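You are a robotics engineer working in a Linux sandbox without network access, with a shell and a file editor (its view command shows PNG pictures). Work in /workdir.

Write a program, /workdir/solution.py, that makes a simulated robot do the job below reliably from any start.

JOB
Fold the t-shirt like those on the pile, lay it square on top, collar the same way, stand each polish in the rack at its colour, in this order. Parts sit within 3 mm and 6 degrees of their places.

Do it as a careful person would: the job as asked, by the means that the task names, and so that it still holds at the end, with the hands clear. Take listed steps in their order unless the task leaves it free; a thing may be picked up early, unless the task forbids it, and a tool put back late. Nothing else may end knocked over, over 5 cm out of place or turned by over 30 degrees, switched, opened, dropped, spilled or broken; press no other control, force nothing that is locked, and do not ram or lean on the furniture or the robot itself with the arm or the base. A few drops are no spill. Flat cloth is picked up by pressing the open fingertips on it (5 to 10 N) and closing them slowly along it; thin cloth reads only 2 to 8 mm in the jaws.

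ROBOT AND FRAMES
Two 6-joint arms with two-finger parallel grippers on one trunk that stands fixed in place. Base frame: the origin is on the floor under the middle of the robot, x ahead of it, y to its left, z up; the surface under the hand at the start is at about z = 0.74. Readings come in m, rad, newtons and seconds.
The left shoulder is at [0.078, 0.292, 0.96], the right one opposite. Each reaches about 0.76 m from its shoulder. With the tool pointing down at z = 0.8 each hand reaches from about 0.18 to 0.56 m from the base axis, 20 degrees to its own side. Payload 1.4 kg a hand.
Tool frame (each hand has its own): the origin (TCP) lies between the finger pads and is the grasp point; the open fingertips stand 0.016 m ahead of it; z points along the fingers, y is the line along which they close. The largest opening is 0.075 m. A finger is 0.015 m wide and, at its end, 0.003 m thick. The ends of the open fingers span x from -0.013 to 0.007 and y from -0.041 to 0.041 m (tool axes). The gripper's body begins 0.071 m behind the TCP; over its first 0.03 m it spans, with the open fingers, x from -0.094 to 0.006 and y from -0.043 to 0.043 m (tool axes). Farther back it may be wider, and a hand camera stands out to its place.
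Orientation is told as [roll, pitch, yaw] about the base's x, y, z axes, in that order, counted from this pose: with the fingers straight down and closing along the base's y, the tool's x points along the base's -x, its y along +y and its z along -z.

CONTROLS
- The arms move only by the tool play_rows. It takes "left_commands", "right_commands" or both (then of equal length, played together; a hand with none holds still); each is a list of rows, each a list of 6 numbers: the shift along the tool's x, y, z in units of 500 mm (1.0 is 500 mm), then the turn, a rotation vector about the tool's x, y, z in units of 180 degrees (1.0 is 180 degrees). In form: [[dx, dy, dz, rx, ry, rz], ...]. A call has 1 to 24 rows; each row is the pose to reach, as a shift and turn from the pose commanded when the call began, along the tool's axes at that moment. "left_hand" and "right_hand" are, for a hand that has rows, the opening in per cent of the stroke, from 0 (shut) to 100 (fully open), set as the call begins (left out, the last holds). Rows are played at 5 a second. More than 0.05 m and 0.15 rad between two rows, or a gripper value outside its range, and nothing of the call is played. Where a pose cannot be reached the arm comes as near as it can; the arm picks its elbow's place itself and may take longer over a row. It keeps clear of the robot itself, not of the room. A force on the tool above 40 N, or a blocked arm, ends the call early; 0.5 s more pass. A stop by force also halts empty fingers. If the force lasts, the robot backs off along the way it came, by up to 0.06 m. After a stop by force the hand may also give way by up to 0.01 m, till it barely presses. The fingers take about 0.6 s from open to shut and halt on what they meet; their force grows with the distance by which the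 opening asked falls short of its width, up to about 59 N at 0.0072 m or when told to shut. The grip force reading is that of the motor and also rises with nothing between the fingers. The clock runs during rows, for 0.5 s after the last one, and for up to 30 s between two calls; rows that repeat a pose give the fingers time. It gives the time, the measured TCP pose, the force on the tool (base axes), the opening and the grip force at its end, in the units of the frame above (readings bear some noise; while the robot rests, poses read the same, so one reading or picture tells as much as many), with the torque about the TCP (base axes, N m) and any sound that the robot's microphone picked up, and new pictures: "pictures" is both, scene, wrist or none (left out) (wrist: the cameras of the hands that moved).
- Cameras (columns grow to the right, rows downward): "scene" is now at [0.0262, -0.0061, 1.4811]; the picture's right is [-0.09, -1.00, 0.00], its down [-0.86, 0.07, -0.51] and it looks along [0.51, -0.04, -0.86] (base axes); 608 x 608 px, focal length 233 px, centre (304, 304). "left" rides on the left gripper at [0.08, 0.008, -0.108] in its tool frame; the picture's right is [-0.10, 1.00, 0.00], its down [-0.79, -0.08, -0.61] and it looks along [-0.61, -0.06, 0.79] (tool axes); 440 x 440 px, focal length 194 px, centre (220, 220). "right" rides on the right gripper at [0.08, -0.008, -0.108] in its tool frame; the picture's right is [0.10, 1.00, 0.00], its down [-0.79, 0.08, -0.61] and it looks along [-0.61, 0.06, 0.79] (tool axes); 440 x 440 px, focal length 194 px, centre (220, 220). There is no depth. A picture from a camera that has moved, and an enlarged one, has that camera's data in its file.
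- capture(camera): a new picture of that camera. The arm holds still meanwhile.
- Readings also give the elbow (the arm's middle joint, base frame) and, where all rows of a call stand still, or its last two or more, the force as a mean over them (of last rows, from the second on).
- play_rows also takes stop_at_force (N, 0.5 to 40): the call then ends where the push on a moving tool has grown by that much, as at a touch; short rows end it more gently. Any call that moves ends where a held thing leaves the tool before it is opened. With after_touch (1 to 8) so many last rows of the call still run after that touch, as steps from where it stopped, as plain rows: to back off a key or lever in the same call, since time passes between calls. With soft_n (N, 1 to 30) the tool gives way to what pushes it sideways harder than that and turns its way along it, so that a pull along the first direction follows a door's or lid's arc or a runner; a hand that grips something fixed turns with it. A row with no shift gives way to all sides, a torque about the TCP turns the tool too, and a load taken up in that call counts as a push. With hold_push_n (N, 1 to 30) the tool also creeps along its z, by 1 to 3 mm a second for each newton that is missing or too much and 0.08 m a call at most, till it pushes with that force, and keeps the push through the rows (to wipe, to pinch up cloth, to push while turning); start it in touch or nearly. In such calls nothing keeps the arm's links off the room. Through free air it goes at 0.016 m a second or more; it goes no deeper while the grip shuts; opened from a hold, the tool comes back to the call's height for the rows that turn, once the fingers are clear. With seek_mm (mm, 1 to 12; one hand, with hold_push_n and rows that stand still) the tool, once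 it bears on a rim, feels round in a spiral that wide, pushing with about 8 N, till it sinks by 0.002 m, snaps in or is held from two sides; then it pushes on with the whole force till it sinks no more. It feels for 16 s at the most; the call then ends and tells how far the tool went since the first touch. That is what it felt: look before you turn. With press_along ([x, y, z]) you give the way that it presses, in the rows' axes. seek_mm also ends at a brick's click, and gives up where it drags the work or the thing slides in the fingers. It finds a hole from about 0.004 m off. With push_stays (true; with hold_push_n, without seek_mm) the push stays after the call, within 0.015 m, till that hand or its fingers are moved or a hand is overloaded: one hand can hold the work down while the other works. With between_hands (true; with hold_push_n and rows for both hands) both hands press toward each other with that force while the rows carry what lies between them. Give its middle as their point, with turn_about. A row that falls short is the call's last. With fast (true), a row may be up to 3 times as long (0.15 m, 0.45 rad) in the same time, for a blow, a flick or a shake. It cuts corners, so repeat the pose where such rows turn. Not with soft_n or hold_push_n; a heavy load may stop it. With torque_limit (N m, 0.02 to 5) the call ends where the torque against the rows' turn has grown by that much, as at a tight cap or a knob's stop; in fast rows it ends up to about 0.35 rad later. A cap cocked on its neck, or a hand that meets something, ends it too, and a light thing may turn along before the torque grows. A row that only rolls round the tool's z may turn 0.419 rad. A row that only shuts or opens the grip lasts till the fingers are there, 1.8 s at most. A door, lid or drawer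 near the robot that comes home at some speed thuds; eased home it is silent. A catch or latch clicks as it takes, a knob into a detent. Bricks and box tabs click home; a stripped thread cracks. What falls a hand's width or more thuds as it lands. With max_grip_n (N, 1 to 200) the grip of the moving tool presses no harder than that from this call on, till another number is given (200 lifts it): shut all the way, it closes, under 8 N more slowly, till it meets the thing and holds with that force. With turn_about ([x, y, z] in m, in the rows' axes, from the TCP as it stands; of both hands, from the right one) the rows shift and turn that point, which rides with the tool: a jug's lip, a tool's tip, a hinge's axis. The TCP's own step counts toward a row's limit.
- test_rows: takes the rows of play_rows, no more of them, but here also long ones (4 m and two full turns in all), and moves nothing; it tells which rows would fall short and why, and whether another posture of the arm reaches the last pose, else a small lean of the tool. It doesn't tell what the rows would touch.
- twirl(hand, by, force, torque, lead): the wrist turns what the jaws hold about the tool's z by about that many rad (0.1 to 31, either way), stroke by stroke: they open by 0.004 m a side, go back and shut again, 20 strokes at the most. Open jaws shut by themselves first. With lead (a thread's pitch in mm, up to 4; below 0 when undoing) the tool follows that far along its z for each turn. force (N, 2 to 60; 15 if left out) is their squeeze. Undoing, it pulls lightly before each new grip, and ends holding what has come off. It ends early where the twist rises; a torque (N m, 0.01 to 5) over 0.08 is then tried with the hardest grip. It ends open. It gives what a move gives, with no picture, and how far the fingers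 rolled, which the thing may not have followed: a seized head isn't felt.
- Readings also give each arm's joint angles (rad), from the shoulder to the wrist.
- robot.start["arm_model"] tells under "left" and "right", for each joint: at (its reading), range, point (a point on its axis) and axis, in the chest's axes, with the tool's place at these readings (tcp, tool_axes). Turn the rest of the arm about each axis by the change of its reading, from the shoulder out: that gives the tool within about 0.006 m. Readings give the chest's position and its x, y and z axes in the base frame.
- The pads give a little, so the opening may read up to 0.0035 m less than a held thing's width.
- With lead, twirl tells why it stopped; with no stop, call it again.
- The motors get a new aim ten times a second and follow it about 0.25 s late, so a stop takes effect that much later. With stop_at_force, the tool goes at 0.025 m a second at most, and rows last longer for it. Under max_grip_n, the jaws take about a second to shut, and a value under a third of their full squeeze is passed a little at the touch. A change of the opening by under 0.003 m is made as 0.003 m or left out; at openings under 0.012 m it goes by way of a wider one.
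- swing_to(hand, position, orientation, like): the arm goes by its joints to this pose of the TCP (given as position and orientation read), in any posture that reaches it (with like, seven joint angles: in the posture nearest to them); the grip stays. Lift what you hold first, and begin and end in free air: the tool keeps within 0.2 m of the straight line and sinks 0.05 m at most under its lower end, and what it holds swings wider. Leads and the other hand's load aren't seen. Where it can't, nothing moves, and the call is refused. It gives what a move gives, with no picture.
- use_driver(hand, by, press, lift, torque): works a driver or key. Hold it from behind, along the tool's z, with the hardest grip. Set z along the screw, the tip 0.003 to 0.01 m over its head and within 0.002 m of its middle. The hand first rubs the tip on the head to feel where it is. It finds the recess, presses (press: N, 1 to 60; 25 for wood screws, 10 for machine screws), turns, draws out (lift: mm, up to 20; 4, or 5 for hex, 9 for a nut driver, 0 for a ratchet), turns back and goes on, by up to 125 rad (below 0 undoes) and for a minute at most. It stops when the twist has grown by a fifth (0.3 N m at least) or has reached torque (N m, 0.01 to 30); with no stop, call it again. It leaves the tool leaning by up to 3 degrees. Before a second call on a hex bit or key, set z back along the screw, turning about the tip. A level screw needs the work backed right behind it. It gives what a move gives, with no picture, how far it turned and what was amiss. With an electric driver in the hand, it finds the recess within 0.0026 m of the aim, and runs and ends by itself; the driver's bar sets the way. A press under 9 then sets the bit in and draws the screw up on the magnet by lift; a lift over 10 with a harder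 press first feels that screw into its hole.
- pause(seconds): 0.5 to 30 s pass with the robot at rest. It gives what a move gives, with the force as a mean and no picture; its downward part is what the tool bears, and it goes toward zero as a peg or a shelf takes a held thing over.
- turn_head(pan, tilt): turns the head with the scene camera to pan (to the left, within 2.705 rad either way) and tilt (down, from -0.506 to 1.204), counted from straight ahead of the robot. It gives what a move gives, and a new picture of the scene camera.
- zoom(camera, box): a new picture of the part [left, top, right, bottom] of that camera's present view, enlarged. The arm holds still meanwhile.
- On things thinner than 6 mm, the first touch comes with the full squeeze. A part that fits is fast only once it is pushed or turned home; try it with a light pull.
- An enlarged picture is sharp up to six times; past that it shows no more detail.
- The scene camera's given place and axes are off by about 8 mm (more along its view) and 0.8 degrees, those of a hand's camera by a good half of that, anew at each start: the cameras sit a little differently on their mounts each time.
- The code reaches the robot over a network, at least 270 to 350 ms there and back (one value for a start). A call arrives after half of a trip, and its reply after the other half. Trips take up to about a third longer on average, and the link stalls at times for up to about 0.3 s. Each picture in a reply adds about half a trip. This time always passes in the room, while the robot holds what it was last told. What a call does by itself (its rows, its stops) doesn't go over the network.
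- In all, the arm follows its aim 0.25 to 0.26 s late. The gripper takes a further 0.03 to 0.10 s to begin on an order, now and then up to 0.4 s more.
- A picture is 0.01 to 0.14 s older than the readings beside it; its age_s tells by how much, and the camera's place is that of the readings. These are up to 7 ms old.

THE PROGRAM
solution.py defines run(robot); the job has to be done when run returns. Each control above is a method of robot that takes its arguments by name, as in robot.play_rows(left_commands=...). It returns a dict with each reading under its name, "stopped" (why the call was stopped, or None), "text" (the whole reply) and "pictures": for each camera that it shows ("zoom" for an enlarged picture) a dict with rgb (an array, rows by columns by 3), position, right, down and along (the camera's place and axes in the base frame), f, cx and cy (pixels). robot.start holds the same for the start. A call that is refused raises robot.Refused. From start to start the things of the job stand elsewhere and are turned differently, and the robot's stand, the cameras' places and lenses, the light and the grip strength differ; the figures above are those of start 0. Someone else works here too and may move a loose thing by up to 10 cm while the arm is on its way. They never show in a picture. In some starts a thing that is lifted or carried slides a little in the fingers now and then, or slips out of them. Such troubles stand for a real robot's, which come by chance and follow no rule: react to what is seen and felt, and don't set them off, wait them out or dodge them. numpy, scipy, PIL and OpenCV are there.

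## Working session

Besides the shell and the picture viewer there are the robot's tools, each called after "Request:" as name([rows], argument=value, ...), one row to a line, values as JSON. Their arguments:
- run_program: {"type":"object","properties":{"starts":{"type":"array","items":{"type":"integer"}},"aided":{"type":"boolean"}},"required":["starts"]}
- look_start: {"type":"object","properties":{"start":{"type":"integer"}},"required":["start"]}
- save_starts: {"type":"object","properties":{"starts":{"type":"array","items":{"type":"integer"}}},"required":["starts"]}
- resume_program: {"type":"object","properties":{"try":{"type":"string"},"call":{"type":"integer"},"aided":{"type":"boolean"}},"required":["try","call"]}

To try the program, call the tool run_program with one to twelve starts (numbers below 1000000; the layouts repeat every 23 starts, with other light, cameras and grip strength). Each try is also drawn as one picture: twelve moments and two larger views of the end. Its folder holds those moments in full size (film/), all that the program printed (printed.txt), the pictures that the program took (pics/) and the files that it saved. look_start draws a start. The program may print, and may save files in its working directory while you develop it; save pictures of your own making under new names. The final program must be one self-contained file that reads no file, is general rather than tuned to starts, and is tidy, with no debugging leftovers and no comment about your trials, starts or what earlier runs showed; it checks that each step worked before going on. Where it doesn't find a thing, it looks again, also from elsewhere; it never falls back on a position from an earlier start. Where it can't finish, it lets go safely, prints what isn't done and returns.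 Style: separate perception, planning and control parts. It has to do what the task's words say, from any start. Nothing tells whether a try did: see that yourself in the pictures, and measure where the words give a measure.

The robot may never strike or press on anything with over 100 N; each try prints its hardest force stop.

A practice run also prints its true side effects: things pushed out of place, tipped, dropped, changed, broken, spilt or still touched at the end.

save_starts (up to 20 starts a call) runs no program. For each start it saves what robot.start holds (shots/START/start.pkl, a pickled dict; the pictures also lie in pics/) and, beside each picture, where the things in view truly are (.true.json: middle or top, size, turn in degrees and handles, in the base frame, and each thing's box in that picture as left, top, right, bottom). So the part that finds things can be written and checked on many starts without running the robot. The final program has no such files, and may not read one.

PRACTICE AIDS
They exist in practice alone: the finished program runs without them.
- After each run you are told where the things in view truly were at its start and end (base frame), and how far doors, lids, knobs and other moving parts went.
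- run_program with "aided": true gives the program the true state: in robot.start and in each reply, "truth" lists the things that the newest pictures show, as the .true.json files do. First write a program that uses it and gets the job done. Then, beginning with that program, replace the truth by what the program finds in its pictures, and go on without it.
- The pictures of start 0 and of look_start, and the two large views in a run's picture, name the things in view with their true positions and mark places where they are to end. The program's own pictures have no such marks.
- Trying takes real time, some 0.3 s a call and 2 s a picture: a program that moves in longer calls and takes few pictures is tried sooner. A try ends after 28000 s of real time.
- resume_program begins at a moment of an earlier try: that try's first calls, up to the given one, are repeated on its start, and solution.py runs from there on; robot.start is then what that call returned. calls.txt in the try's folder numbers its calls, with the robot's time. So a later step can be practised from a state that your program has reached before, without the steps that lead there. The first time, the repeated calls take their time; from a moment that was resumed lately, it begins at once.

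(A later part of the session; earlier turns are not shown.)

View /workdir/m0.png

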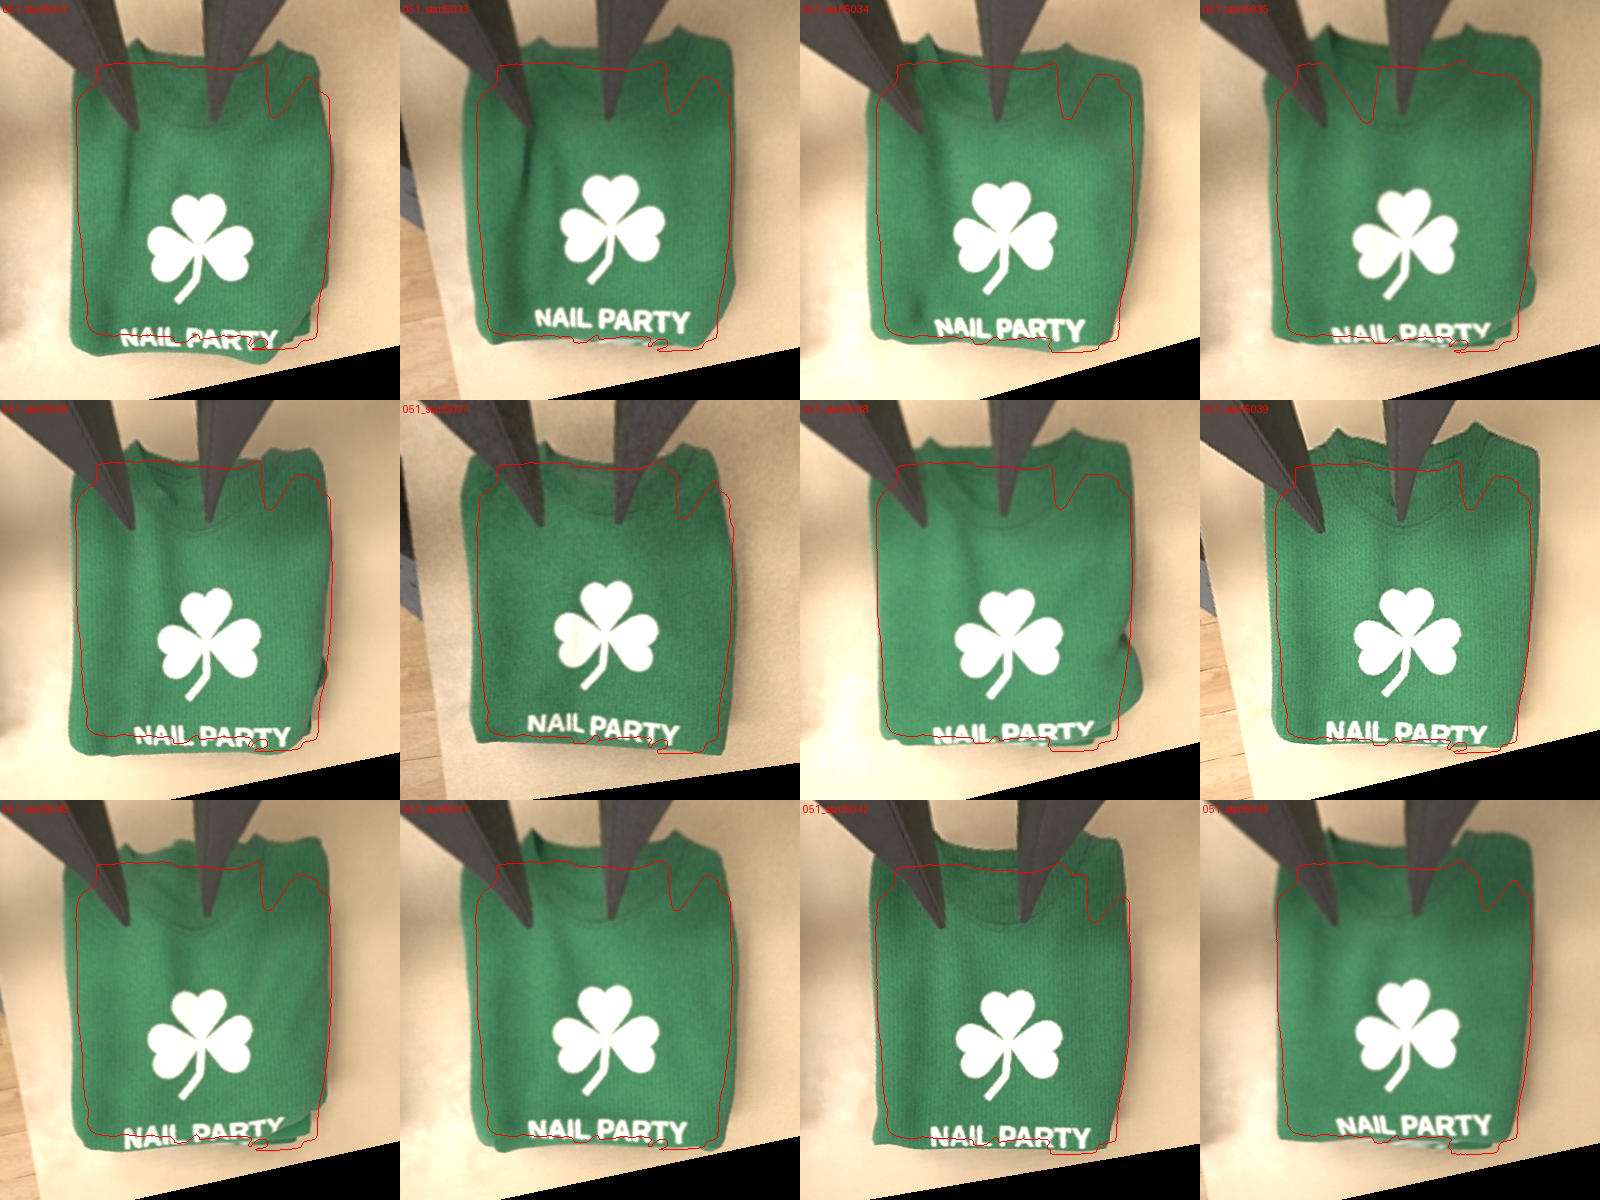

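View /workdir/m.png

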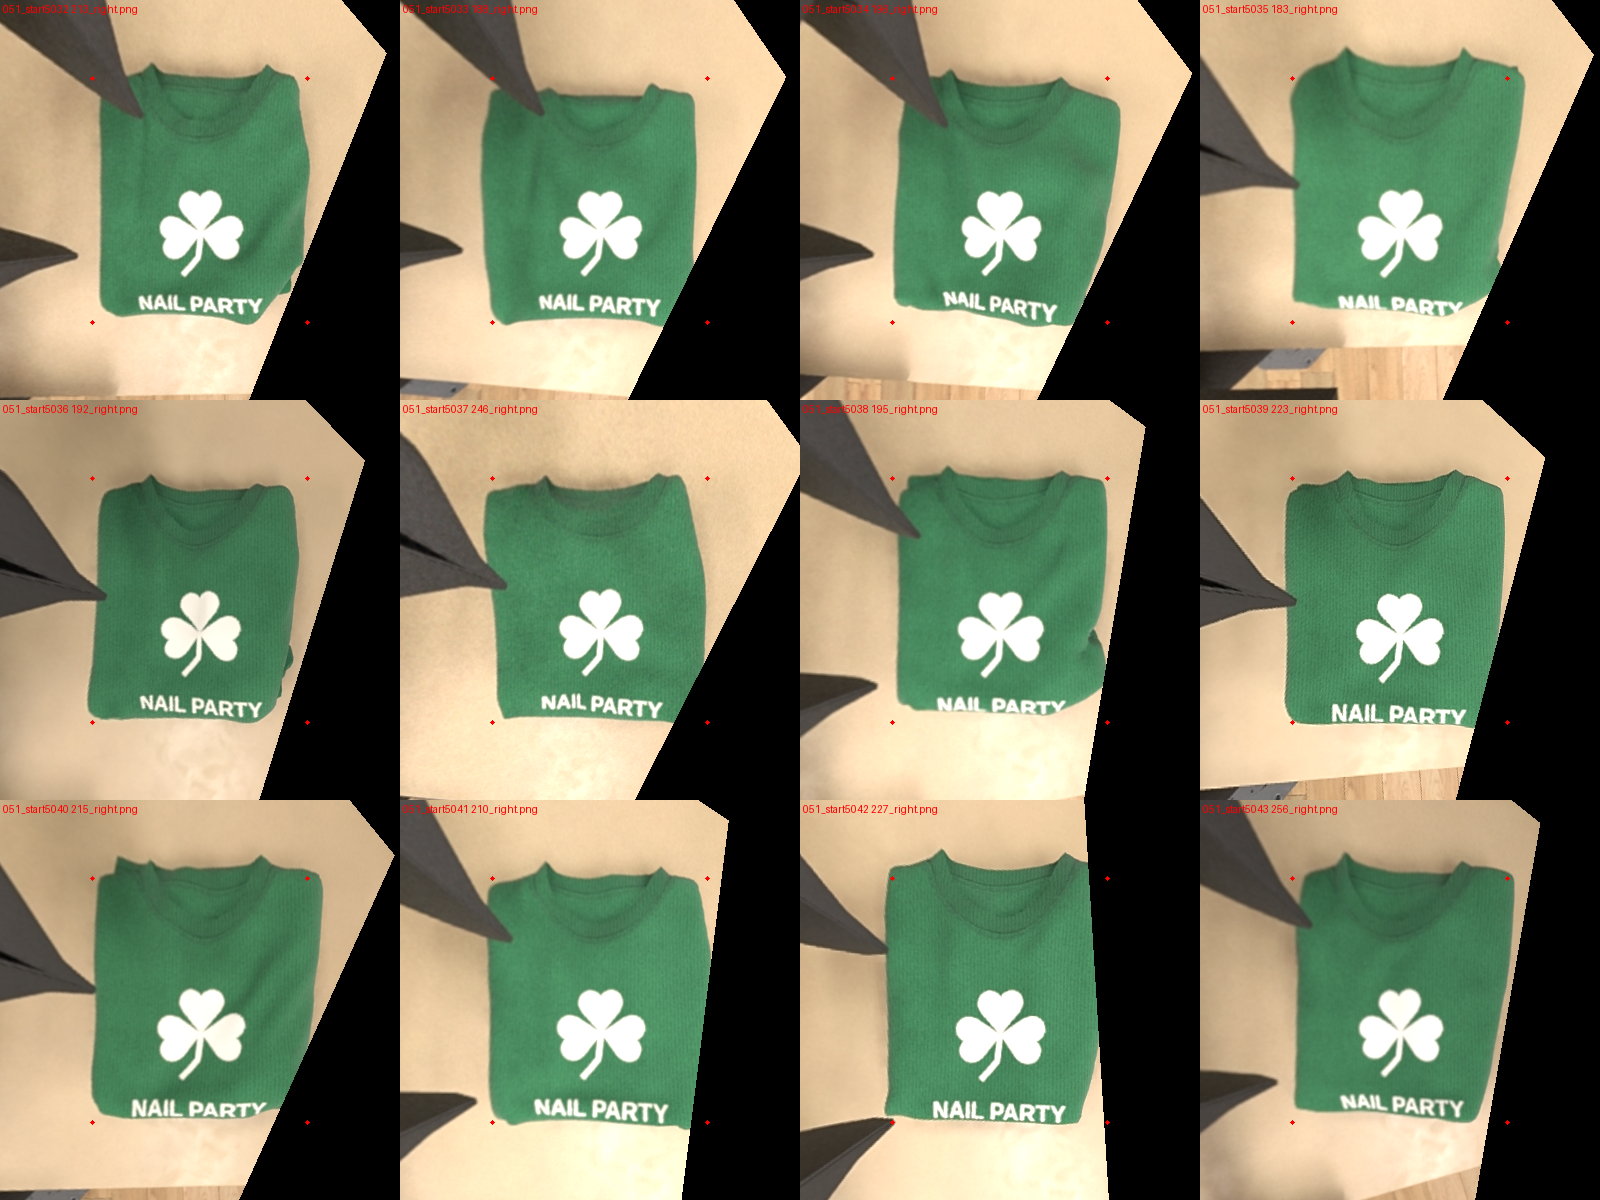

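View /workdir/m_rack.png

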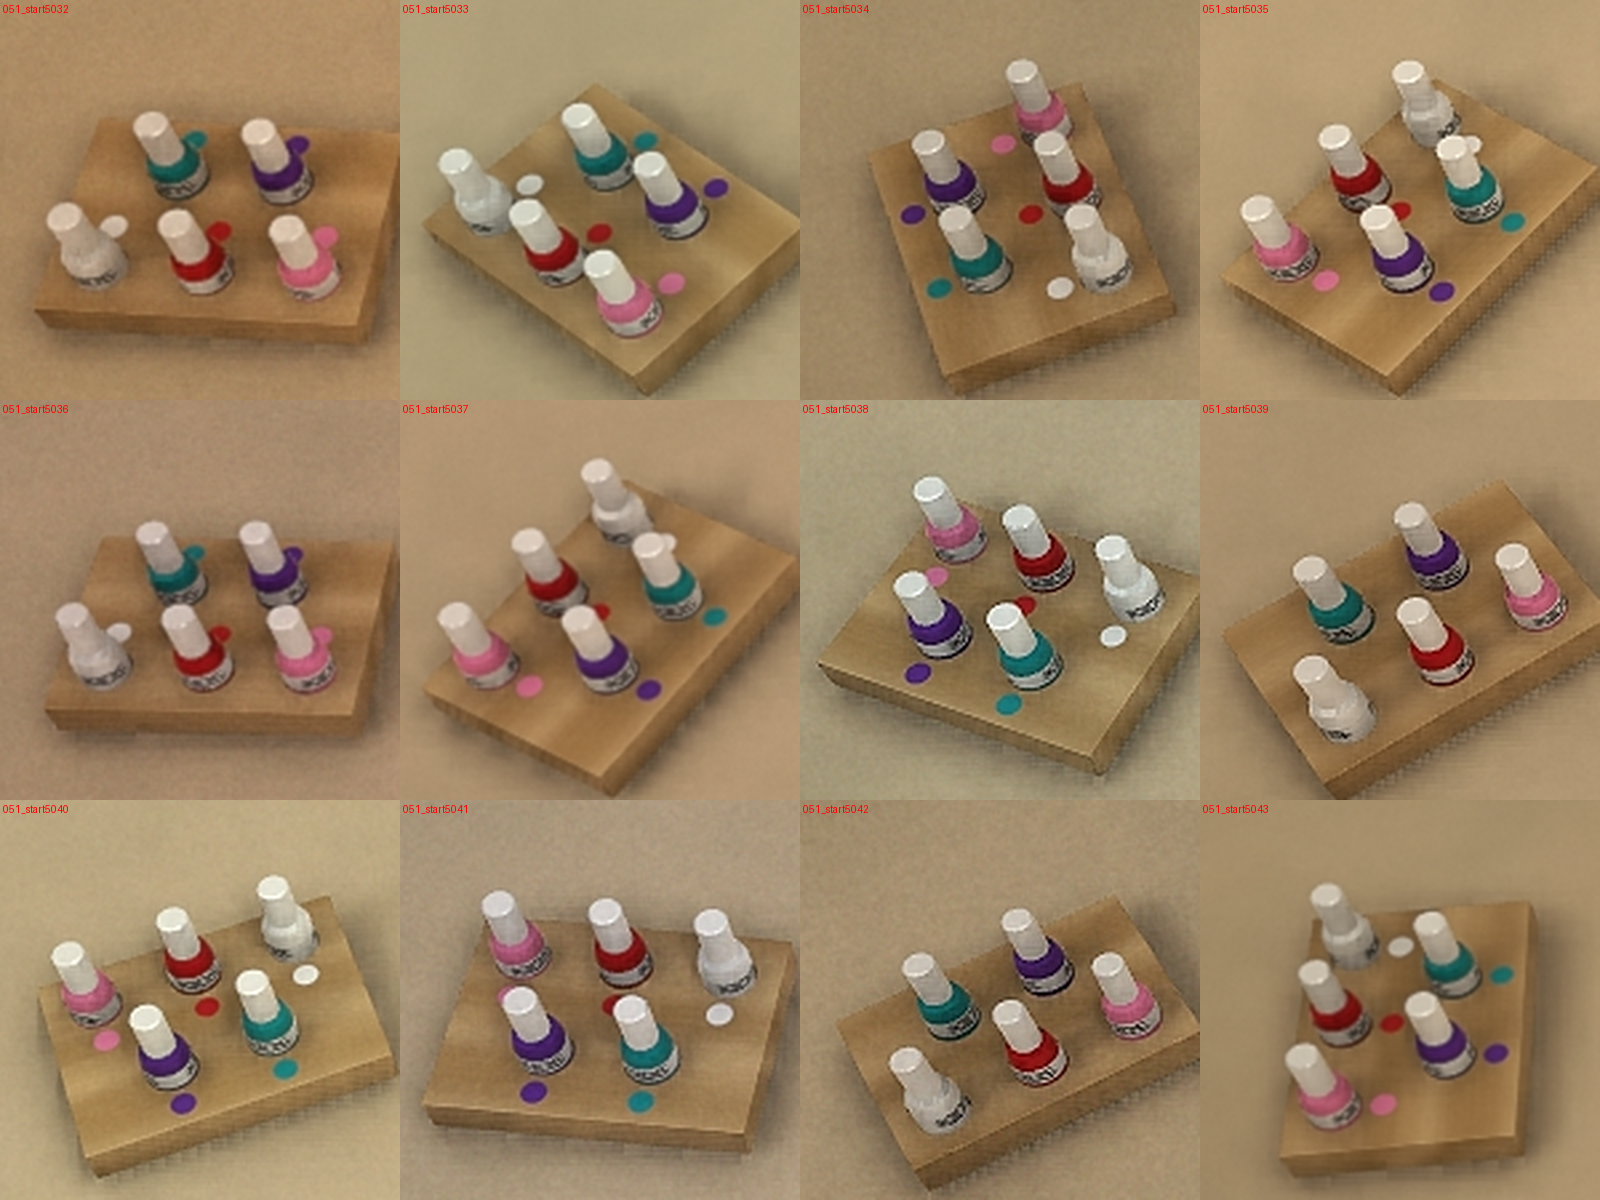

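```bash
cd /workdir && cmp solution.py sol051.py && echo same && wc -l solution.py && python3 -m py_compile solution.py && grep -nE "open\(|truth|pickle|imwrite|\.save\(|np\.load" solution.py; cat t84.py | head -120; ls -d */051_* 051_* 2>/dev/null
```

```text
same
1965 solution.py
# outline of the laid shirt against the pile's own, from the pictures of a final run
import sys,glob,os,numpy as np,cv2
from PIL import Image, ImageDraw
import sol050 as S
from rv import load
from t71 import views_of, reading_of
np.set_printoptions(suppress=True,linewidth=250,precision=0)
ims=[];hs=[]
for d in sorted(glob.glob('runs/'+sys.argv[1])):
    P=sorted(glob.glob(d+'/pics/*.png')); names=[os.path.basename(f)[4:-4] for f in P]
    sc=load([f for f in P if f.endswith('scene.png')][1]); col=S.table_colour(sc); err=S.head_camera_error(S.Picture(sc,col))
    H=lambda f:S.Picture(load(f),col).corrected(err)
    z0=H([f for f in P if f.endswith('zoom.png')][0])
    sh=S.Shirt(z0,S.find_garment(z0,(0.5,-0.14),(0.36,0.4),S.CLOTH_TOP)); T=S.Target(z0,sh)
    model=S.calibrated('right',views_of(d,'right'),T)[0]
    R=[i for i,n in enumerate(names) if n=='right'][6:]
    g=[i for i in R if names[i-1]=='zoom' and names[i-2]=='zoom' and names[i-3]=='right' and names[i+1]=='zoom'][0]
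    laid=R[R.index(g)+1]
    rc=S.table_colour(load([f for f in P if f.endswith('right.png')][1]))
    def W(f):
        p=S.Picture(load(f),rc); return p.corrected(model.camera_error(reading_of('right',p),p.position))
    before,after=W(P[g-3]),W(P[laid])
    pile=S.PileMark(sh.pattern,S.PILE_TOP-0.003,S.PILE_PRINT).find(before,S.PILE_STAGE,0.07,36)
    def ext(p,z):
        l=pile.to_local(S.find_garment(p,pile.origin,(0.17,0.17),z).points) if p is after else None
        if l is None:
            pl,cl,_=S.cloth_map(p,pile.origin,(0.2,0.2),z); l=pile.to_local(pl[cl]); l=l[(abs(l)<(0.135,0.135)).all(1)]
        return 1000*np.r_[l[:,0].min(),l[:,0].max(),l[:,1].min(),l[:,1].max()],l
    a,la=ext(before,0.777); b,lb=ext(after,0.797)
    pr=S.PileMark(sh.pattern,S.LAID_TOP,S.LAID_PRINT).find(after,pile,0.05,30)
    print(d[5:],'head flare',[round(1000*S.flare(H(P[i]),pile)) for i in range(g+1,laid)],'wrist flare',round(1000*S.flare(after,pile)),'pile',a,'shirt-pile',b-a,'print',1000*pile.to_local(pr.origin),round(S.wrap(pr.angle-pile.angle),1))
    r=0.16; G=pile.to_base(np.stack(np.mgrid[r:-r:400j,r:-r:400j],-1))
    def top(p,z): return np.clip(np.nan_to_num(p.colours(S.at_height(G,z)))*[230,200,160],0,255).astype(np.uint8).copy()
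    im=top(after,0.797); m=(S.greenness(before.colours(S.at_height(G,0.777)))>0.18).astype(np.uint8)
    cs=cv2.findContours(m,cv2.RETR_EXTERNAL,cv2.CHAIN_APPROX_NONE)[0]; cv2.drawContours(im,[max(cs,key=len)],-1,(255,0,0),1)
    for L,x in ((ims,im),(hs,top(H(P[laid-1]),0.797))):
        I=Image.fromarray(x); ImageDraw.Draw(I).text((3,3),d[5:],fill=(255,0,0)); L.append(I)
for L,n in ((ims,'m0.png'),(hs,'m1.png')):
    M=Image.new('RGB',(1600,400*((len(L)+3)//4)))
    for k,I in enumerate(L): M.paste(I,(k%4*400,k//4*400))
    M.save(n)
runs/051_start5032
runs/051_start5033
runs/051_start5034
runs/051_start5035
runs/051_start5036
runs/051_start5037
runs/051_start5038
runs/051_start5039
runs/051_start5040
runs/051_start5041
runs/051_start5042
runs/051_start5043
```

```bash
cd /workdir && python3 t84.py '051_*' 2>&1 | tail -40
```

```text
051_start5032 head flare [14, 2] wrist flare -3 pile [-120.  111. -105.   99.] shirt-pile [-4. 12.  0.  4.] print [-5.  1.] 0.2
051_start5033 head flare [3] wrist flare 0 pile [-121.  110. -105.   98.] shirt-pile [ 4. 24. -1. 10.] print [10. -8.] 0.9
051_start5034 head flare [3] wrist flare -9 pile [-122.  111. -107.   99.] shirt-pile [ 6. 15. -7.  6.] print [ 3. -1.] 4.4
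051_start5035 head flare [3] wrist flare -1 pile [-121.  110. -106.   99.] shirt-pile [ 7. 26. -4.  8.] print [-1. -2.] 3.8
051_start5036 head flare [-3] wrist flare 0 pile [-121.  111. -106.   99.] shirt-pile [-3. 11.  3.  5.] print [-2. -4.] 2.9
051_start5037 head flare [7] wrist flare 2 pile [-123.  111. -107.   99.] shirt-pile [-0.  7. -1. 11.] print [ 5. -5.] -1.5
051_start5038 head flare [17, 9] wrist flare 8 pile [-121.  110. -106.   99.] shirt-pile [ 6. 21. -6.  3.] print [-1. -5.] 3.2
051_start5039 head flare [-8] wrist flare -9 pile [-122.  109. -105.  100.] shirt-pile [ 5. 30. -4.  7.] print [ 2. -6.] 0.5
051_start5040 head flare [9, 5] wrist flare -2 pile [-121.  110. -106.   99.] shirt-pile [ 0. 17.  4.  8.] print [-1.  2.] 4.3
051_start5041 head flare [3] wrist flare -1 pile [-120.  112. -106.   99.] shirt-pile [-1. 19. -3. 11.] print [ 2. -4.] 1.0
051_start5042 head flare [0] wrist flare -3 pile [-124.  109. -105.   99.] shirt-pile [ 5. 20.  2.  3.] print [-0. -6.] 1.0
051_start5043 head flare [-4] wrist flare -9 pile [-124.  110. -106.   98.] shirt-pile [ 5. 21.  1.  1.] print [ 5. -2.] 4.0
```

View /workdir/m0.png

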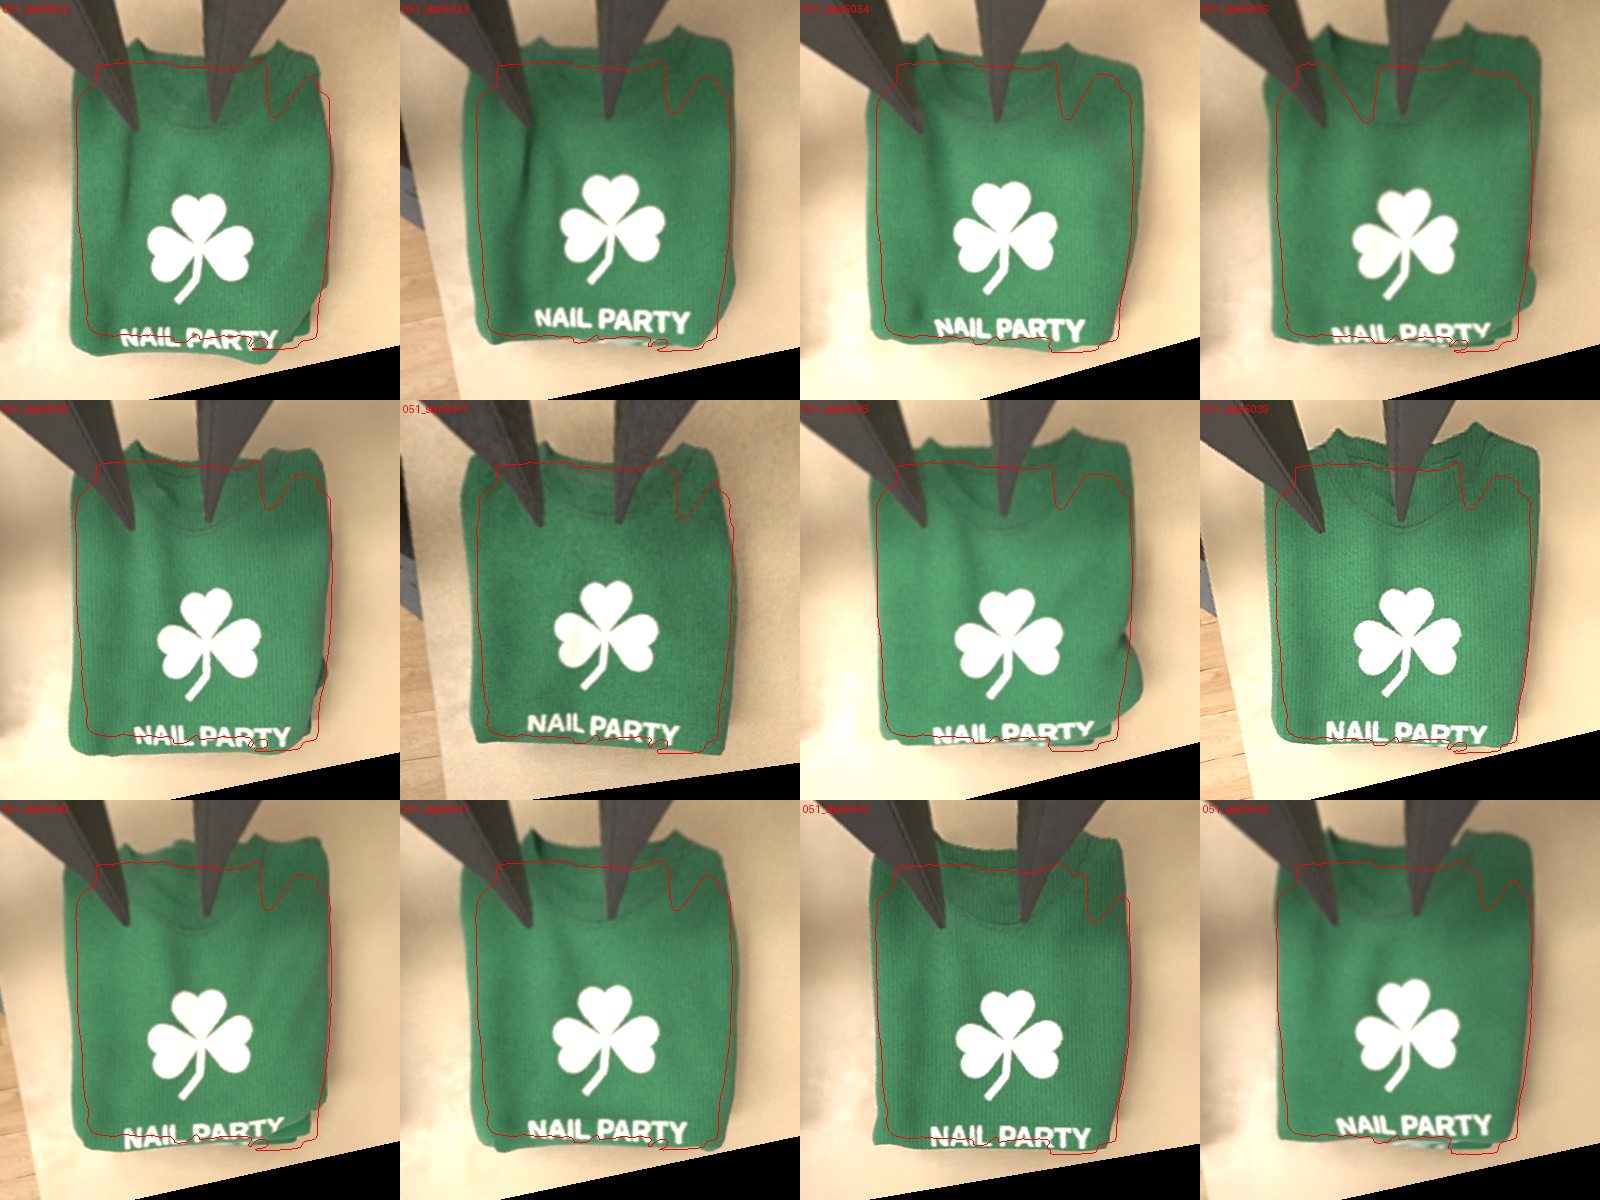

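```bash
cd /workdir && ls runs/051_start5039 && cat runs/051_start5039/printed.txt | head -60; ls; grep -n "^[A-Z_]* = " solution.py
```

```text
calls.txt
film
film.png
pics
printed.txt
solution.py
Done: getting ready.
Done: making room for the shirt.
Done: folding the shirt onto the pile.
Done: leaving the pile in its place.
Done: standing the polishes in the rack.
__pycache__
a.txt
b.txt
cal.pkl
cal.py
crop.py
e1.py
e2.py
e3.py
e4.py
e5.py
e6.py
e7.py
e8.py
ed.py
ends.pkl
f1.py
f2.py
f3.py
f4.py
f5.py
f6.py
f7.py
fake.py
final.py
grid.py
hang.py
hp.py
keys.py
kin.py
lay.py
lib0.py
lib1.py
lk.py
m.png
m0.png
m1.png
m_a_slid.png
m_a_strip.png
m_b_packet.png
m_b_staged.png
m_c_end.png
m_c_mid.png
m_d_nudge.png
m_rack.png
mk.sh
mkcal.py
mkfinal.sh
mont.py
p025.pkl
p1.py
pc.py
pd.py
pf.py
pics
piles.pkl
pl.py
po.py
pushes.pkl
recal.pkl
runs
rv.py
shots
sights.pkl
sol023.py
sol025.py
sol026.py
sol031.py
sol034.py
sol036.py
sol037.py
sol038.py
sol039.py
sol045.py
sol050.py
sol051.py
solution.py
src
src_023
src_030
src_031
src_034
src_036
src_037
src_038
src_039
src_044
src_045
src_046
src_047
src_050
src_051
start0
state.txt
summ.py
surv.py
surveys.pkl
sv2.py
t1.py
t10.py
t11.py
t12.py
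t13.py
t14.py
t15.py
t16.py
t17.py
t18.py
t19.py
t2.py
t20.py
t21.py
t22.py
t23.py
t3.py
t30.py
t31.py
t32.py
t33.py
t34.py
t35.py
t4.py
t4.txt
t40.py
t41.py
t42.py
t43.py
t44.py
t45.py
t46.py
t47.py
t48.py
t49.py
t5.py
t50.py
t51.py
t52.py
t53.py
t54.py
t55.py
t56.py
t57.py
t58.py
t59.py
t6.py
t60.py
t61.py
t62.py
t63.py
t64.py
t65.py
t7.py
t70.py
t71.py
t72.py
t73.py
t74.py
t75.py
t76.py
t77.py
t78.py
t79.py
t8.py
t80.py
t81.py
t82.py
t83.py
t84.py
t85.py
t86.py
t9.py
tr.py
tv.py
w1.py
wristfit.pkl
ws.py
x1.py
x10.py
x11.py
x12.py
x13.py
x14.py
x15.py
x16.py
x2.py
x3.py
x4.py
x5.py
x6.py
x7.py
x8.py
x9.py
21:HANDS = ("left", "right")
22:UP = np.array([0.0, 0.0, 1.0])
23:TABLE = 0.74
24:TOOL_DOWN = np.diag([-1.0, 1.0, -1.0])
25:FULL_OPENING = 0.075
26:TIP = 0.016                                   # fingertips ahead of the TCP
27:LENS = np.array([0.08, 0.0, -0.108 - TIP])    # hand camera, from the fingertips in tool axes
28:WAIST = {"left": np.array([0.06, 0.3, 0.96]),  # on each arm's upright axis, level with its shoulder
31:HAND = np.array([0.044, 0.0, 0.166 + TIP])    # from the last two axes to the fingertips
32:STIFFNESS = np.array([80.0, 80.0, 80.0, 10.0, 10.0, 10.0])  # of the joints, N m / rad
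260:PLATE = np.array([[-0.0823, -0.431], [0.159, -0.431], [0.159, 0.4332], [-0.0823, 0.4332]])  # the robot's own
261:PLATE_TOP = 0.8647
264:PILE_PRINT = (-0.046, 0.004)      # where the print lies on a folded shirt
266:FINGER_ENDS = np.array([(0.003, -0.0398, -0.003), (0.003, 0.0398, -0.003)])  # when open, from the fingertips' place
267:CELL = 0.0015
268:PRINT_GRID = 0.002 * np.stack(np.mgrid[-28:29, -28:29], -1)
591:HOLES = np.array([(0.05, 0.032), (0.0, 0.032), (-0.05, 0.032), (0.025, -0.0202), (-0.025, -0.0202)])
594:BOTTLE_SPREAD = np.array([0.003, 0.003, 0.003, 0.025, 0.025, 0.0])
595:POLISH_AREA = Frame((0.48, 0.25), 0), 0.34, 0.33
849:PARKED = {"left": ((0.25, 0.58, 0.93), attitude(56, 5 * unit(56))),
851:CALIBRATION_VIEWS = {  # place, heading, tilt and its direction: the shirt is seen from all of them
856:POLISH_VIEWS = ((0.26, 0.2, 1.0), 5), ((0.3, 0.45, 1.0), -35)
857:HALF_FOLD_PLACE = Frame((0.50, -0.065), 72)   # within both hands' reach, as is the pile's place beside it
```

```bash
cd /workdir && ls src && sed -n 845,1130p solution.py
```

```text
a_geometry.py
b_perception.py
b_polish.py
c_planning.py
c_polish.py
d_control.py
dbg.py
e_job.py
e_polish.py
e_run.py

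# ======================================================================================
# Planning
# ======================================================================================
PARKED = {"left": ((0.25, 0.58, 0.93), attitude(56, 5 * unit(56))),
          "right": ((0.16, -0.64, 0.93), attitude(-74, 5 * unit(-74)))}
CALIBRATION_VIEWS = {  # place, heading, tilt and its direction: the shirt is seen from all of them
    "left": [((0.36, 0.05, 0.90), -45, 0, 0), ((0.30, 0.12, 1.05), -40, 12, -40), ((0.33, -0.1, 0.84), 0, 15, -55),
             ((0.5, -0.12, 0.84), -45, 42, -45), ((0.58, 0.05, 0.86), -100, 22, -30)],
    "right": [((0.36, -0.2, 0.90), 20, 0, 0), ((0.45, 0.0, 0.86), -50, 5, 35), ((0.55, -0.1, 0.84), 22, 30, 22),
              ((0.6, -0.28, 0.86), 90, 15, 0), ((0.30, -0.25, 1.05), 20, 12, 20)]}
POLISH_VIEWS = ((0.26, 0.2, 1.0), 5), ((0.3, 0.45, 1.0), -35)
HALF_FOLD_PLACE = Frame((0.50, -0.065), 72)   # within both hands' reach, as is the pile's place beside it
PILE_STAGE, STAGE_LEEWAY, HOME_LEEWAY = Frame((0.405, -0.348), 82), (0.027, 0.018, 11), (0.018, 0.018, 8)


def by_hand(steps):
    return {hand: [step[hand] for step in steps] for hand in steps[0]}


class HalfFold:
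    """Both hands pinch the shirt's waist, lift it so that its halves hang back to back, and lay it down."""
    OPENING, INSET, WAIST_LINE, HANG, TAUT, STEP = 0.05, 0.035, 0.245, 0.265, 0.002, 0.04

    def __init__(self, models, shirt, goal):
        self.models, self.goal = models, goal
        self.line, self.spread = shirt.frame.moved(self.WAIST_LINE), shirt.width / 2 - self.INSET

    def hands(self, line, height, taut=TAUT, lean=0.0, level=False):
        poses = {}
        for hand, side in zip(HANDS, (1, -1)):
            place = at_height(line.point(0, side * (self.spread + taut)), TABLE + height)
            axes = attitude(line.angle - 90, lean * line.ahead * (hand == "right"))
            poses[hand] = self.models[hand].nearest(place, axes, 0.495, level)
        return poses

    def pinch(self):
        return self.hands(self.line, 0.002, taut=0.0, level=True)

    def vary(self, hands):
        """The grips stay where they are, as the fold depends on them."""

    def lift(self):
        top, start = self.line.moved(0.06), self.goal.moved(PILE_LENGTH / 2 + self.OPENING / 2)
        return by_hand([self.hands(self.line.towards(top, t), 0.03 + 0.27 * t) for t in (0.1, 0.4, 0.7, 1)]
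                       + [self.hands(Frame(top.towards(start, t * t).origin, top.towards(start, t).angle), 0.3)
                          for t in np.linspace(0.125, 1, 8)])

    def lay(self):
        return by_hand([self.hands(self.goal.moved(PILE_LENGTH * (0.5 - t) + self.OPENING / 2),
                                   self.HANG + (0.012 - self.HANG) * t, lean=28 * t) for t in np.linspace(0, 1, 9)])

    def leave(self):
        fold = self.goal.moved(self.OPENING / 2 - PILE_LENGTH / 2)
        return by_hand([self.hands(fold.moved(-back), up, lean=28) for back, up in ((0.025, 0.045), (0.04, 0.12))])


class SideFold:
    """Both hands pinch the half-folded shirt along its left fold line and lift it, so that the left
    side hangs behind the rest. Lowered onto the pile in a zigzag, the right side goes under first."""
    OPENING, LINE, TAUT, HANG, STEP = 0.072, 0.11, 0.007, 0.38, 0.03
    AIM = 0.01, -0.006  # ahead and to the left of the pile's middle
    LEFT_GRIPS, RIGHT_GRIP, MARGIN = (0.067, 0.08), -0.1, 0.014  # the left hand keeps this far inside the cloth's end
    LEAN, TOE_IN, CANT, TAPER = 20, 20, 3, -2
    SKEW, FLARE_PER_DEGREE = 3, 0.0022
    GRIP_TO_MIDDLE, YIELD = 0.08, 0.6  # the cloth planned between them, and the share of any more that is let out
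    BEND, END = np.array([-0.1055, 0.193]), np.array([0.085, 0.015])  # of the zigzag: left of and over the pile's top

    def __init__(self, models, half, pile):
        self.models, self.pile = models, pile.moved(*self.AIM)
        self.line = half.frame.moved(self.RIGHT_GRIP, self.LINE, self.TAPER).moved(-self.RIGHT_GRIP)
        end = half.end_at(self.LINE + FULL_OPENING / 2)
        self.grips = {"left": np.clip(end - self.MARGIN, *self.LEFT_GRIPS), "right": self.RIGHT_GRIP}
        self.slack, self.skew = dict.fromkeys(HANDS, 0.0), self.SKEW

    def allow_for(self, middle, tips):
        """Allows for more or less cloth than planned between each hand's tips and the shirt's middle line."""
        for hand in HANDS:
            more = middle.to_local(tips[hand])[1] - self.GRIP_TO_MIDDLE
            self.slack[hand] = np.clip(self.YIELD * more, -0.008, 0.014)

    def hands(self, line, z, carried=1.0, done=0.0):
        poses = {}
        for hand, side in zip(HANDS, (1, -1)):
            ahead, slack = self.grips[hand] + side * self.TAUT * (carried > 0), self.slack[hand]
            place = at_height(line.point(ahead, slack * done), z + slack * (1 - done))
            heading = line.angle + (180 if hand == "left" else -10 * carried)
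            cant = self.CANT if hand == "left" and not carried else 0
            axes = attitude(heading, -side * self.TOE_IN * line.ahead - (self.LEAN * done + cant) * line.left)
            poses[hand] = self.models[hand].nearest(place, axes, 0.503 if hand == "left" else 0.495, not carried)
        return poses

    def line_at(self, left, done=0.0):
        """The hands' line over the pile. Its stiff, folded end is kept farther out till the last stroke is done."""
        return self.pile.moved(self.grips["left"], left, self.skew * (1 - done)).moved(-self.grips["left"])

    def over_pile(self, left, height, done=0.0):
        return self.hands(self.line_at(left, done), PILE_TOP + height, done=done)

    def pinch(self):
        """The left hand is canted, so that its outer finger bears hard enough to hold the lower layer too."""
        return self.hands(self.line, TABLE + 0.004, carried=0.0)

    def vary(self, hands):
        """Moves these hands' grips a little farther from the cloth's ends."""
        for hand in hands:
            self.grips[hand] *= 0.88

    def lift(self):
        top, start = self.line.moved(0, -0.08), self.line_at(self.BEND[0] + self.HANG - self.BEND[1])
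        rise = PILE_TOP + self.HANG - TABLE
        up = [self.hands(self.line.towards(top, t), TABLE + rise * t, 0.01) for t in (0.1, 0.3, 0.5, 0.7, 0.9)]
        return by_hand(up + [self.hands(top.towards(start, t), TABLE + rise, t) for t in (0.25, 0.5, 0.75, 1)])

    def lay(self):
        there = [self.BEND + t * (self.HANG - self.BEND[1]) for t in (0.75, 0.5, 0.25, 0)]
        back = [(*(self.BEND + t * (self.END - self.BEND)), t) for t in np.linspace(0.1, 1, 10)]
        return by_hand([self.over_pile(*step) for step in there + back])

    def take_back(self, flared):
        """The way up again from the end of the zigzag. The next one is skewed against what this one has flared."""
        down, hanging = self.lay(), self.lift()
        self.skew = np.clip(self.skew - flared / self.FLARE_PER_DEGREE, self.SKEW - 9, self.SKEW + 7)
        return {hand: down[hand][-2::-1] + [hanging[hand][-1], poses[-1]] for hand, poses in self.lift().items()}

    def leave(self):
        line, z = self.pile.moved(0, self.END[0]), PILE_TOP + self.END[1]
        steps = (0, 0.012, 0.018), (0.004, 0.022, 0.036), (0.015, 0.024, 0.07), (0.03, 0.024, 0.11)
        return by_hand([self.hands(line.moved(ahead, out), z + up, done=1.0) for ahead, out, up in steps])


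class Pusher:
    """Plans how the fingertips push the pile by its lower shirt.

    A steady push moves the pile along an arc, and each arc needs one line of force. Places of the
    pile are rows of x, y and angle here.
    """
    # The straight part of each side: its inward normal, its distance from the middle, and its two ends.
    SIDES = np.array([(-3, 0.121, -0.062, 0.052), (87, 0.104, -0.055, 0.07),
                      (180, 0.114, -0.057, 0.05), (270, 0.098, -0.07, 0.06)])
    LEVER_SQUARED, SLANT, STANDOFF, CLEARANCE, LONGEST, DRAG = 0.008, 13, 0.033, 0.004, 0.15, 1.4
    GRIPPER = np.array([(x, side * (0.003 + 0.34 * back), -back) for back in np.arange(0, 0.071, 0.005)
                        for x in (0.007, -0.009 - 0.65 * back) for side in (-1, 1)]
                       + [(x, y, -0.087) for x in (0.006, -0.094) for y in (-0.043, 0.043)]
                       + [(x, y, -0.115) for x in (0.06, 0.1) for y in (-0.025, 0.025)])
    BULGES = [LENS] + [(x, y, -0.1) for x in (-0.086, -0.002) for y in (-0.042, 0.042)]  # kept from the robot's plate

    def __init__(self, arm, loaded, table_edge, keep_out=None):
        self.arm, self.table_edge, self.keep_out = arm, table_edge, keep_out
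        self.random = np.random.default_rng(0)
        stances = [self.stance(turn, upright + tilt, side_tilt, loaded)
                   for turn, upright in ((180, 0), (90, 19), (-90, 19), (0, 33)) for tilt in (11, 4, 0, -6, -13, -20)
                   for side_tilt in (0, -10, 10, -20, 20, -28, 28, -36, 36, -44, 44)]
        self.stances = sorted((stance for stance in stances if stance.cost < 0.3), key=lambda stance: stance.cost)
        self.costs = np.array([stance.cost for stance in self.stances] + [np.inf])
        self.bulges = np.array([[(stance.offset + stance.axes @ point)[:2] for stance in self.stances]
                                for point in self.BULGES]).transpose(0, 2, 1)
        self.opened = np.array([stance.opening > 0 for stance in self.stances])
        self.sides = np.c_[self.SIDES, np.zeros(4)]  # with what each has come to cost
        contacts = arm.waist[:2] + np.arange(0.15, 0.75, 0.01)[:, None, None] * unit(0)
        self.reachable = np.stack([arm.reaches(*self.pose(contacts, np.arange(0, 360, 5), stance), 0.492)
                                   for stance in self.stances], -1)

    def stance(self, turn, tilt, side_tilt, loaded):
        """How the hand stands for a push along x: turned, tilted away from the pile and tilted along its side."""
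        slope = np.tan(np.radians([tilt, side_tilt]))
        axes = attitude(turn, np.degrees(np.arctan(length(slope))) * slope / (length(slope) + 1e-9))
        points = self.GRIPPER @ axes.T
        height = points[:, 2] - points[:, 2].min() + self.CLEARANCE
        touching = np.where(height < self.CLEARANCE + 0.004, points[:, 0], -1).argmax()
        overhang = points[(height > 0.028) & (height < (0.09 if loaded else 0.045)), 0].max() - points[touching, 0]
        jaws_level = turn % 180 == 0 and side_tilt == 0
        cost = ((30 * max(0, overhang + 0.004) if loaded else 12 * max(0, overhang + 0.001)) + 0.001 * abs(side_tilt)
                + 0.0003 * abs(tilt) + 0.06 * (not jaws_level) + (height[-8:].min() < 0.02))
        offset = -np.r_[points[touching, :2] * (1, not jaws_level), points[:, 2].min() - self.CLEARANCE]
        return Stance(cost, axes, offset, FULL_OPENING * jaws_level)

    @staticmethod
    def pose(contact, normal, stance):
        turn = turned(np.eye(3), np.multiply.outer(np.radians(normal), UP))
        return at_height(contact, TABLE) + turn @ stance.offset, turn @ stance.axes

    @staticmethod
    def along(starts, ends, share):
        """Where the pile is after a share of the arcs from starts to ends."""
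        shift, turn = ends[..., :2] - starts[..., :2], wrap(ends[..., 2] - starts[..., 2])
        chord = length(shift) * share * np.sinc(turn * share / 360) / np.sinc(turn / 360)
        return at_height(starts[..., :2] + chord[..., None] * unit(bearing(shift) + turn * (share - 1) / 2),
                         starts[..., 2] + turn * share)

    def lines(self, starts, ends):
        """For each arc: the side that is pushed, the slant of the force, and where along the side it bears."""
        shift, turn = ends[..., :2] - starts[..., :2], wrap(ends[..., 2] - starts[..., 2])
        direction = bearing(shift) - turn / 2 - starts[..., 2]
        side = self.sides[np.rint(direction / 90).astype(int) % 4]
        slant = wrap(direction - side[..., 0])
        lever = self.LEVER_SQUARED * 2 * np.sin(np.radians(turn / 2)) / (length(shift) + 1e-6)
        return side, slant, -(lever + side[..., 1] * np.sin(np.radians(slant))) / np.cos(np.radians(slant))

    @staticmethod
    def contact(places, side, offset, standoff=0.0):
        normal = places[..., 2] + side[..., 0]
        back = (side[..., 1] + standoff)[..., None] * unit(normal)
        return places[..., :2] - back + offset[..., None] * unit(normal + 90), normal

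    @staticmethod
    def straddled(side, offset):
        """Where along a side open jaws stand to bear at an offset."""
        return np.clip(offset, side[..., 2] + 0.03, side[..., 3] - 0.03)

    def usable(self, contact, normal):
        """For each contact, which stances the arm can take there without meeting the robot's plate."""
        out = contact - self.arm.waist[:2]
        usable = self.reachable[np.clip(np.rint(100 * length(out) - 15), 0, 59).astype(int),
                                np.rint((normal - bearing(out)) / 5).astype(int) % 72]
        near = np.nonzero((contact[:, 0] < 0.36) & usable.any(1))[0]
        usable[near] &= ~at_plate(contact[near, :1] + unit(-normal[near]) @ self.bulges,
                                  contact[near, 1:] + unit(90 - normal[near]) @ self.bulges, TABLE).any(0)
        return usable

    def trespass(self, places, contact):
        """How far the pile comes too near the table's edges, or it or the fingers the shirt."""
        worst = np.maximum(0, np.maximum(self.table_edge + 0.13 - places[:, 0], -0.625 - places[:, 1]))
        if self.keep_out:
            extent = abs(unit(places[:, 2] - self.keep_out.angle)) @ [PILE_LENGTH / 2, PILE_WIDTH / 2]
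            worst = np.maximum(worst, self.keep_out.to_local(places)[:, 0] + extent)
            worst = np.maximum(worst, self.keep_out.to_local(contact)[:, 0] + 0.04)
        return worst

    def rated(self, starts, ends):
        """The cost of each arc, and the best stance for it."""
        starts, ends = np.broadcast_arrays(starts, ends)
        costs, choices = np.full(starts.shape[:-1], np.inf), np.zeros(starts.shape[:-1], int)
        side, slant, offset = self.lines(starts, ends)
        room = np.minimum(offset - side[..., 2], side[..., 3] - offset)
        possible = (abs(slant) < self.SLANT) & (room > 0)
        starts, ends, side, slant, offset, room = (part[possible] for part in (starts, ends, side, slant, offset, room))
        usable, off_limits = True, 0.0
        for share, standoff in ((0, self.STANDOFF), (0, 0), (0.33, 0), (0.67, 0), (1, 0), (1, self.STANDOFF / 2)):
            places = self.along(starts, ends, share)
            contact, normal = self.contact(places, side, offset, standoff)
            middle, _ = self.contact(places, side, self.straddled(side, offset), standoff)
            usable = usable & np.where(self.opened, self.usable(middle, normal), self.usable(contact, normal))
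            past_edge = self.table_edge + 0.005 + FULL_OPENING / 2 * abs(unit(normal)[:, 1]) - middle[:, 0]
            off_limits = np.maximum(off_limits, np.maximum(past_edge, self.trespass(places, contact) if share else 0))
        choices[possible] = np.where(usable.any(1), usable.argmax(1), -1)
        costs[possible] = (0.1 + length(ends[:, :2] - starts[:, :2]) + self.costs[choices[possible]] + 10 * off_limits
                           + 0.08 * (slant / self.SLANT) ** 2 + 3 * np.maximum(0, 0.015 - room) + side[:, 4])
        return costs, choices

    def neighbours(self, place, backwards):
        """Places that one push leads to from a place, or from which one leads there."""
        chord = 0.012 * 25 ** self.random.random(24000)
        others = place + np.c_[chord[:, None] * unit(360 * self.random.random(24000)),
                               600 * chord * self.random.uniform(-1, 1, 24000)]
        return others[(self.rated(others, place) if backwards else self.rated(place, others))[0] < 1]

    def improved(self, here, plans, berth):
        """The cost and the first place of the best plan that is found round some with equally many pushes."""
        for spread in (0.02, 0.012, 0.007, 0.004, 0.002, 0.0):
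            miss = berth.miss(plans[:, -1])
            costs = self.rated(np.insert(plans[:, :-1], 0, here, 1), plans)[0].sum(1)
            costs += np.where(miss < 0.6, 0.1 * miss, np.inf)
            best = plans[costs.argsort()[:30]]
            steps = self.random.normal(size=(60,) + best.shape) * (spread, spread, 400 * spread)
            plans = np.concatenate([best, *(best + steps * (self.random.random(steps.shape[:-1] + (1,)) < 0.7))])
        return costs.min(), best[0, 0]

    def next_place(self, here, berth):
        """Where the first push of the cheapest plan of up to three leads, or None."""
        firsts, lasts = self.neighbours(here, False), self.neighbours(berth.middle, True)
        ends = berth.middle + self.random.uniform(-0.6, 0.6, (1000, 1, 3)) * berth.leeway
        halfway = np.concatenate([firsts, lasts, [here]])[:, None]
        detours = np.stack(np.broadcast_arrays(np.r_[firsts[:200], [here]][:, None], np.r_[lasts[:150], [here]]), 2)
        options = [self.improved(here, plans, berth) for plans in (
            ends, np.insert(halfway, 1, berth.middle, 1), np.insert(detours.reshape(-1, 2, 3), 2, berth.middle, 1))]
        cost, place = min(options, key=lambda option: option[0])
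        return place if cost < np.inf else None

    def next_push(self, pile, berth):
        """The next push, cut short if it is too long to be foreseen well, or None."""
        there = self.next_place(pile.row, berth)
        if there is None:
            return None
        side, slant, offset = self.lines(pile.row, there)
        stance = self.stances[self.rated(pile.row[None], there)[1][0]]
```

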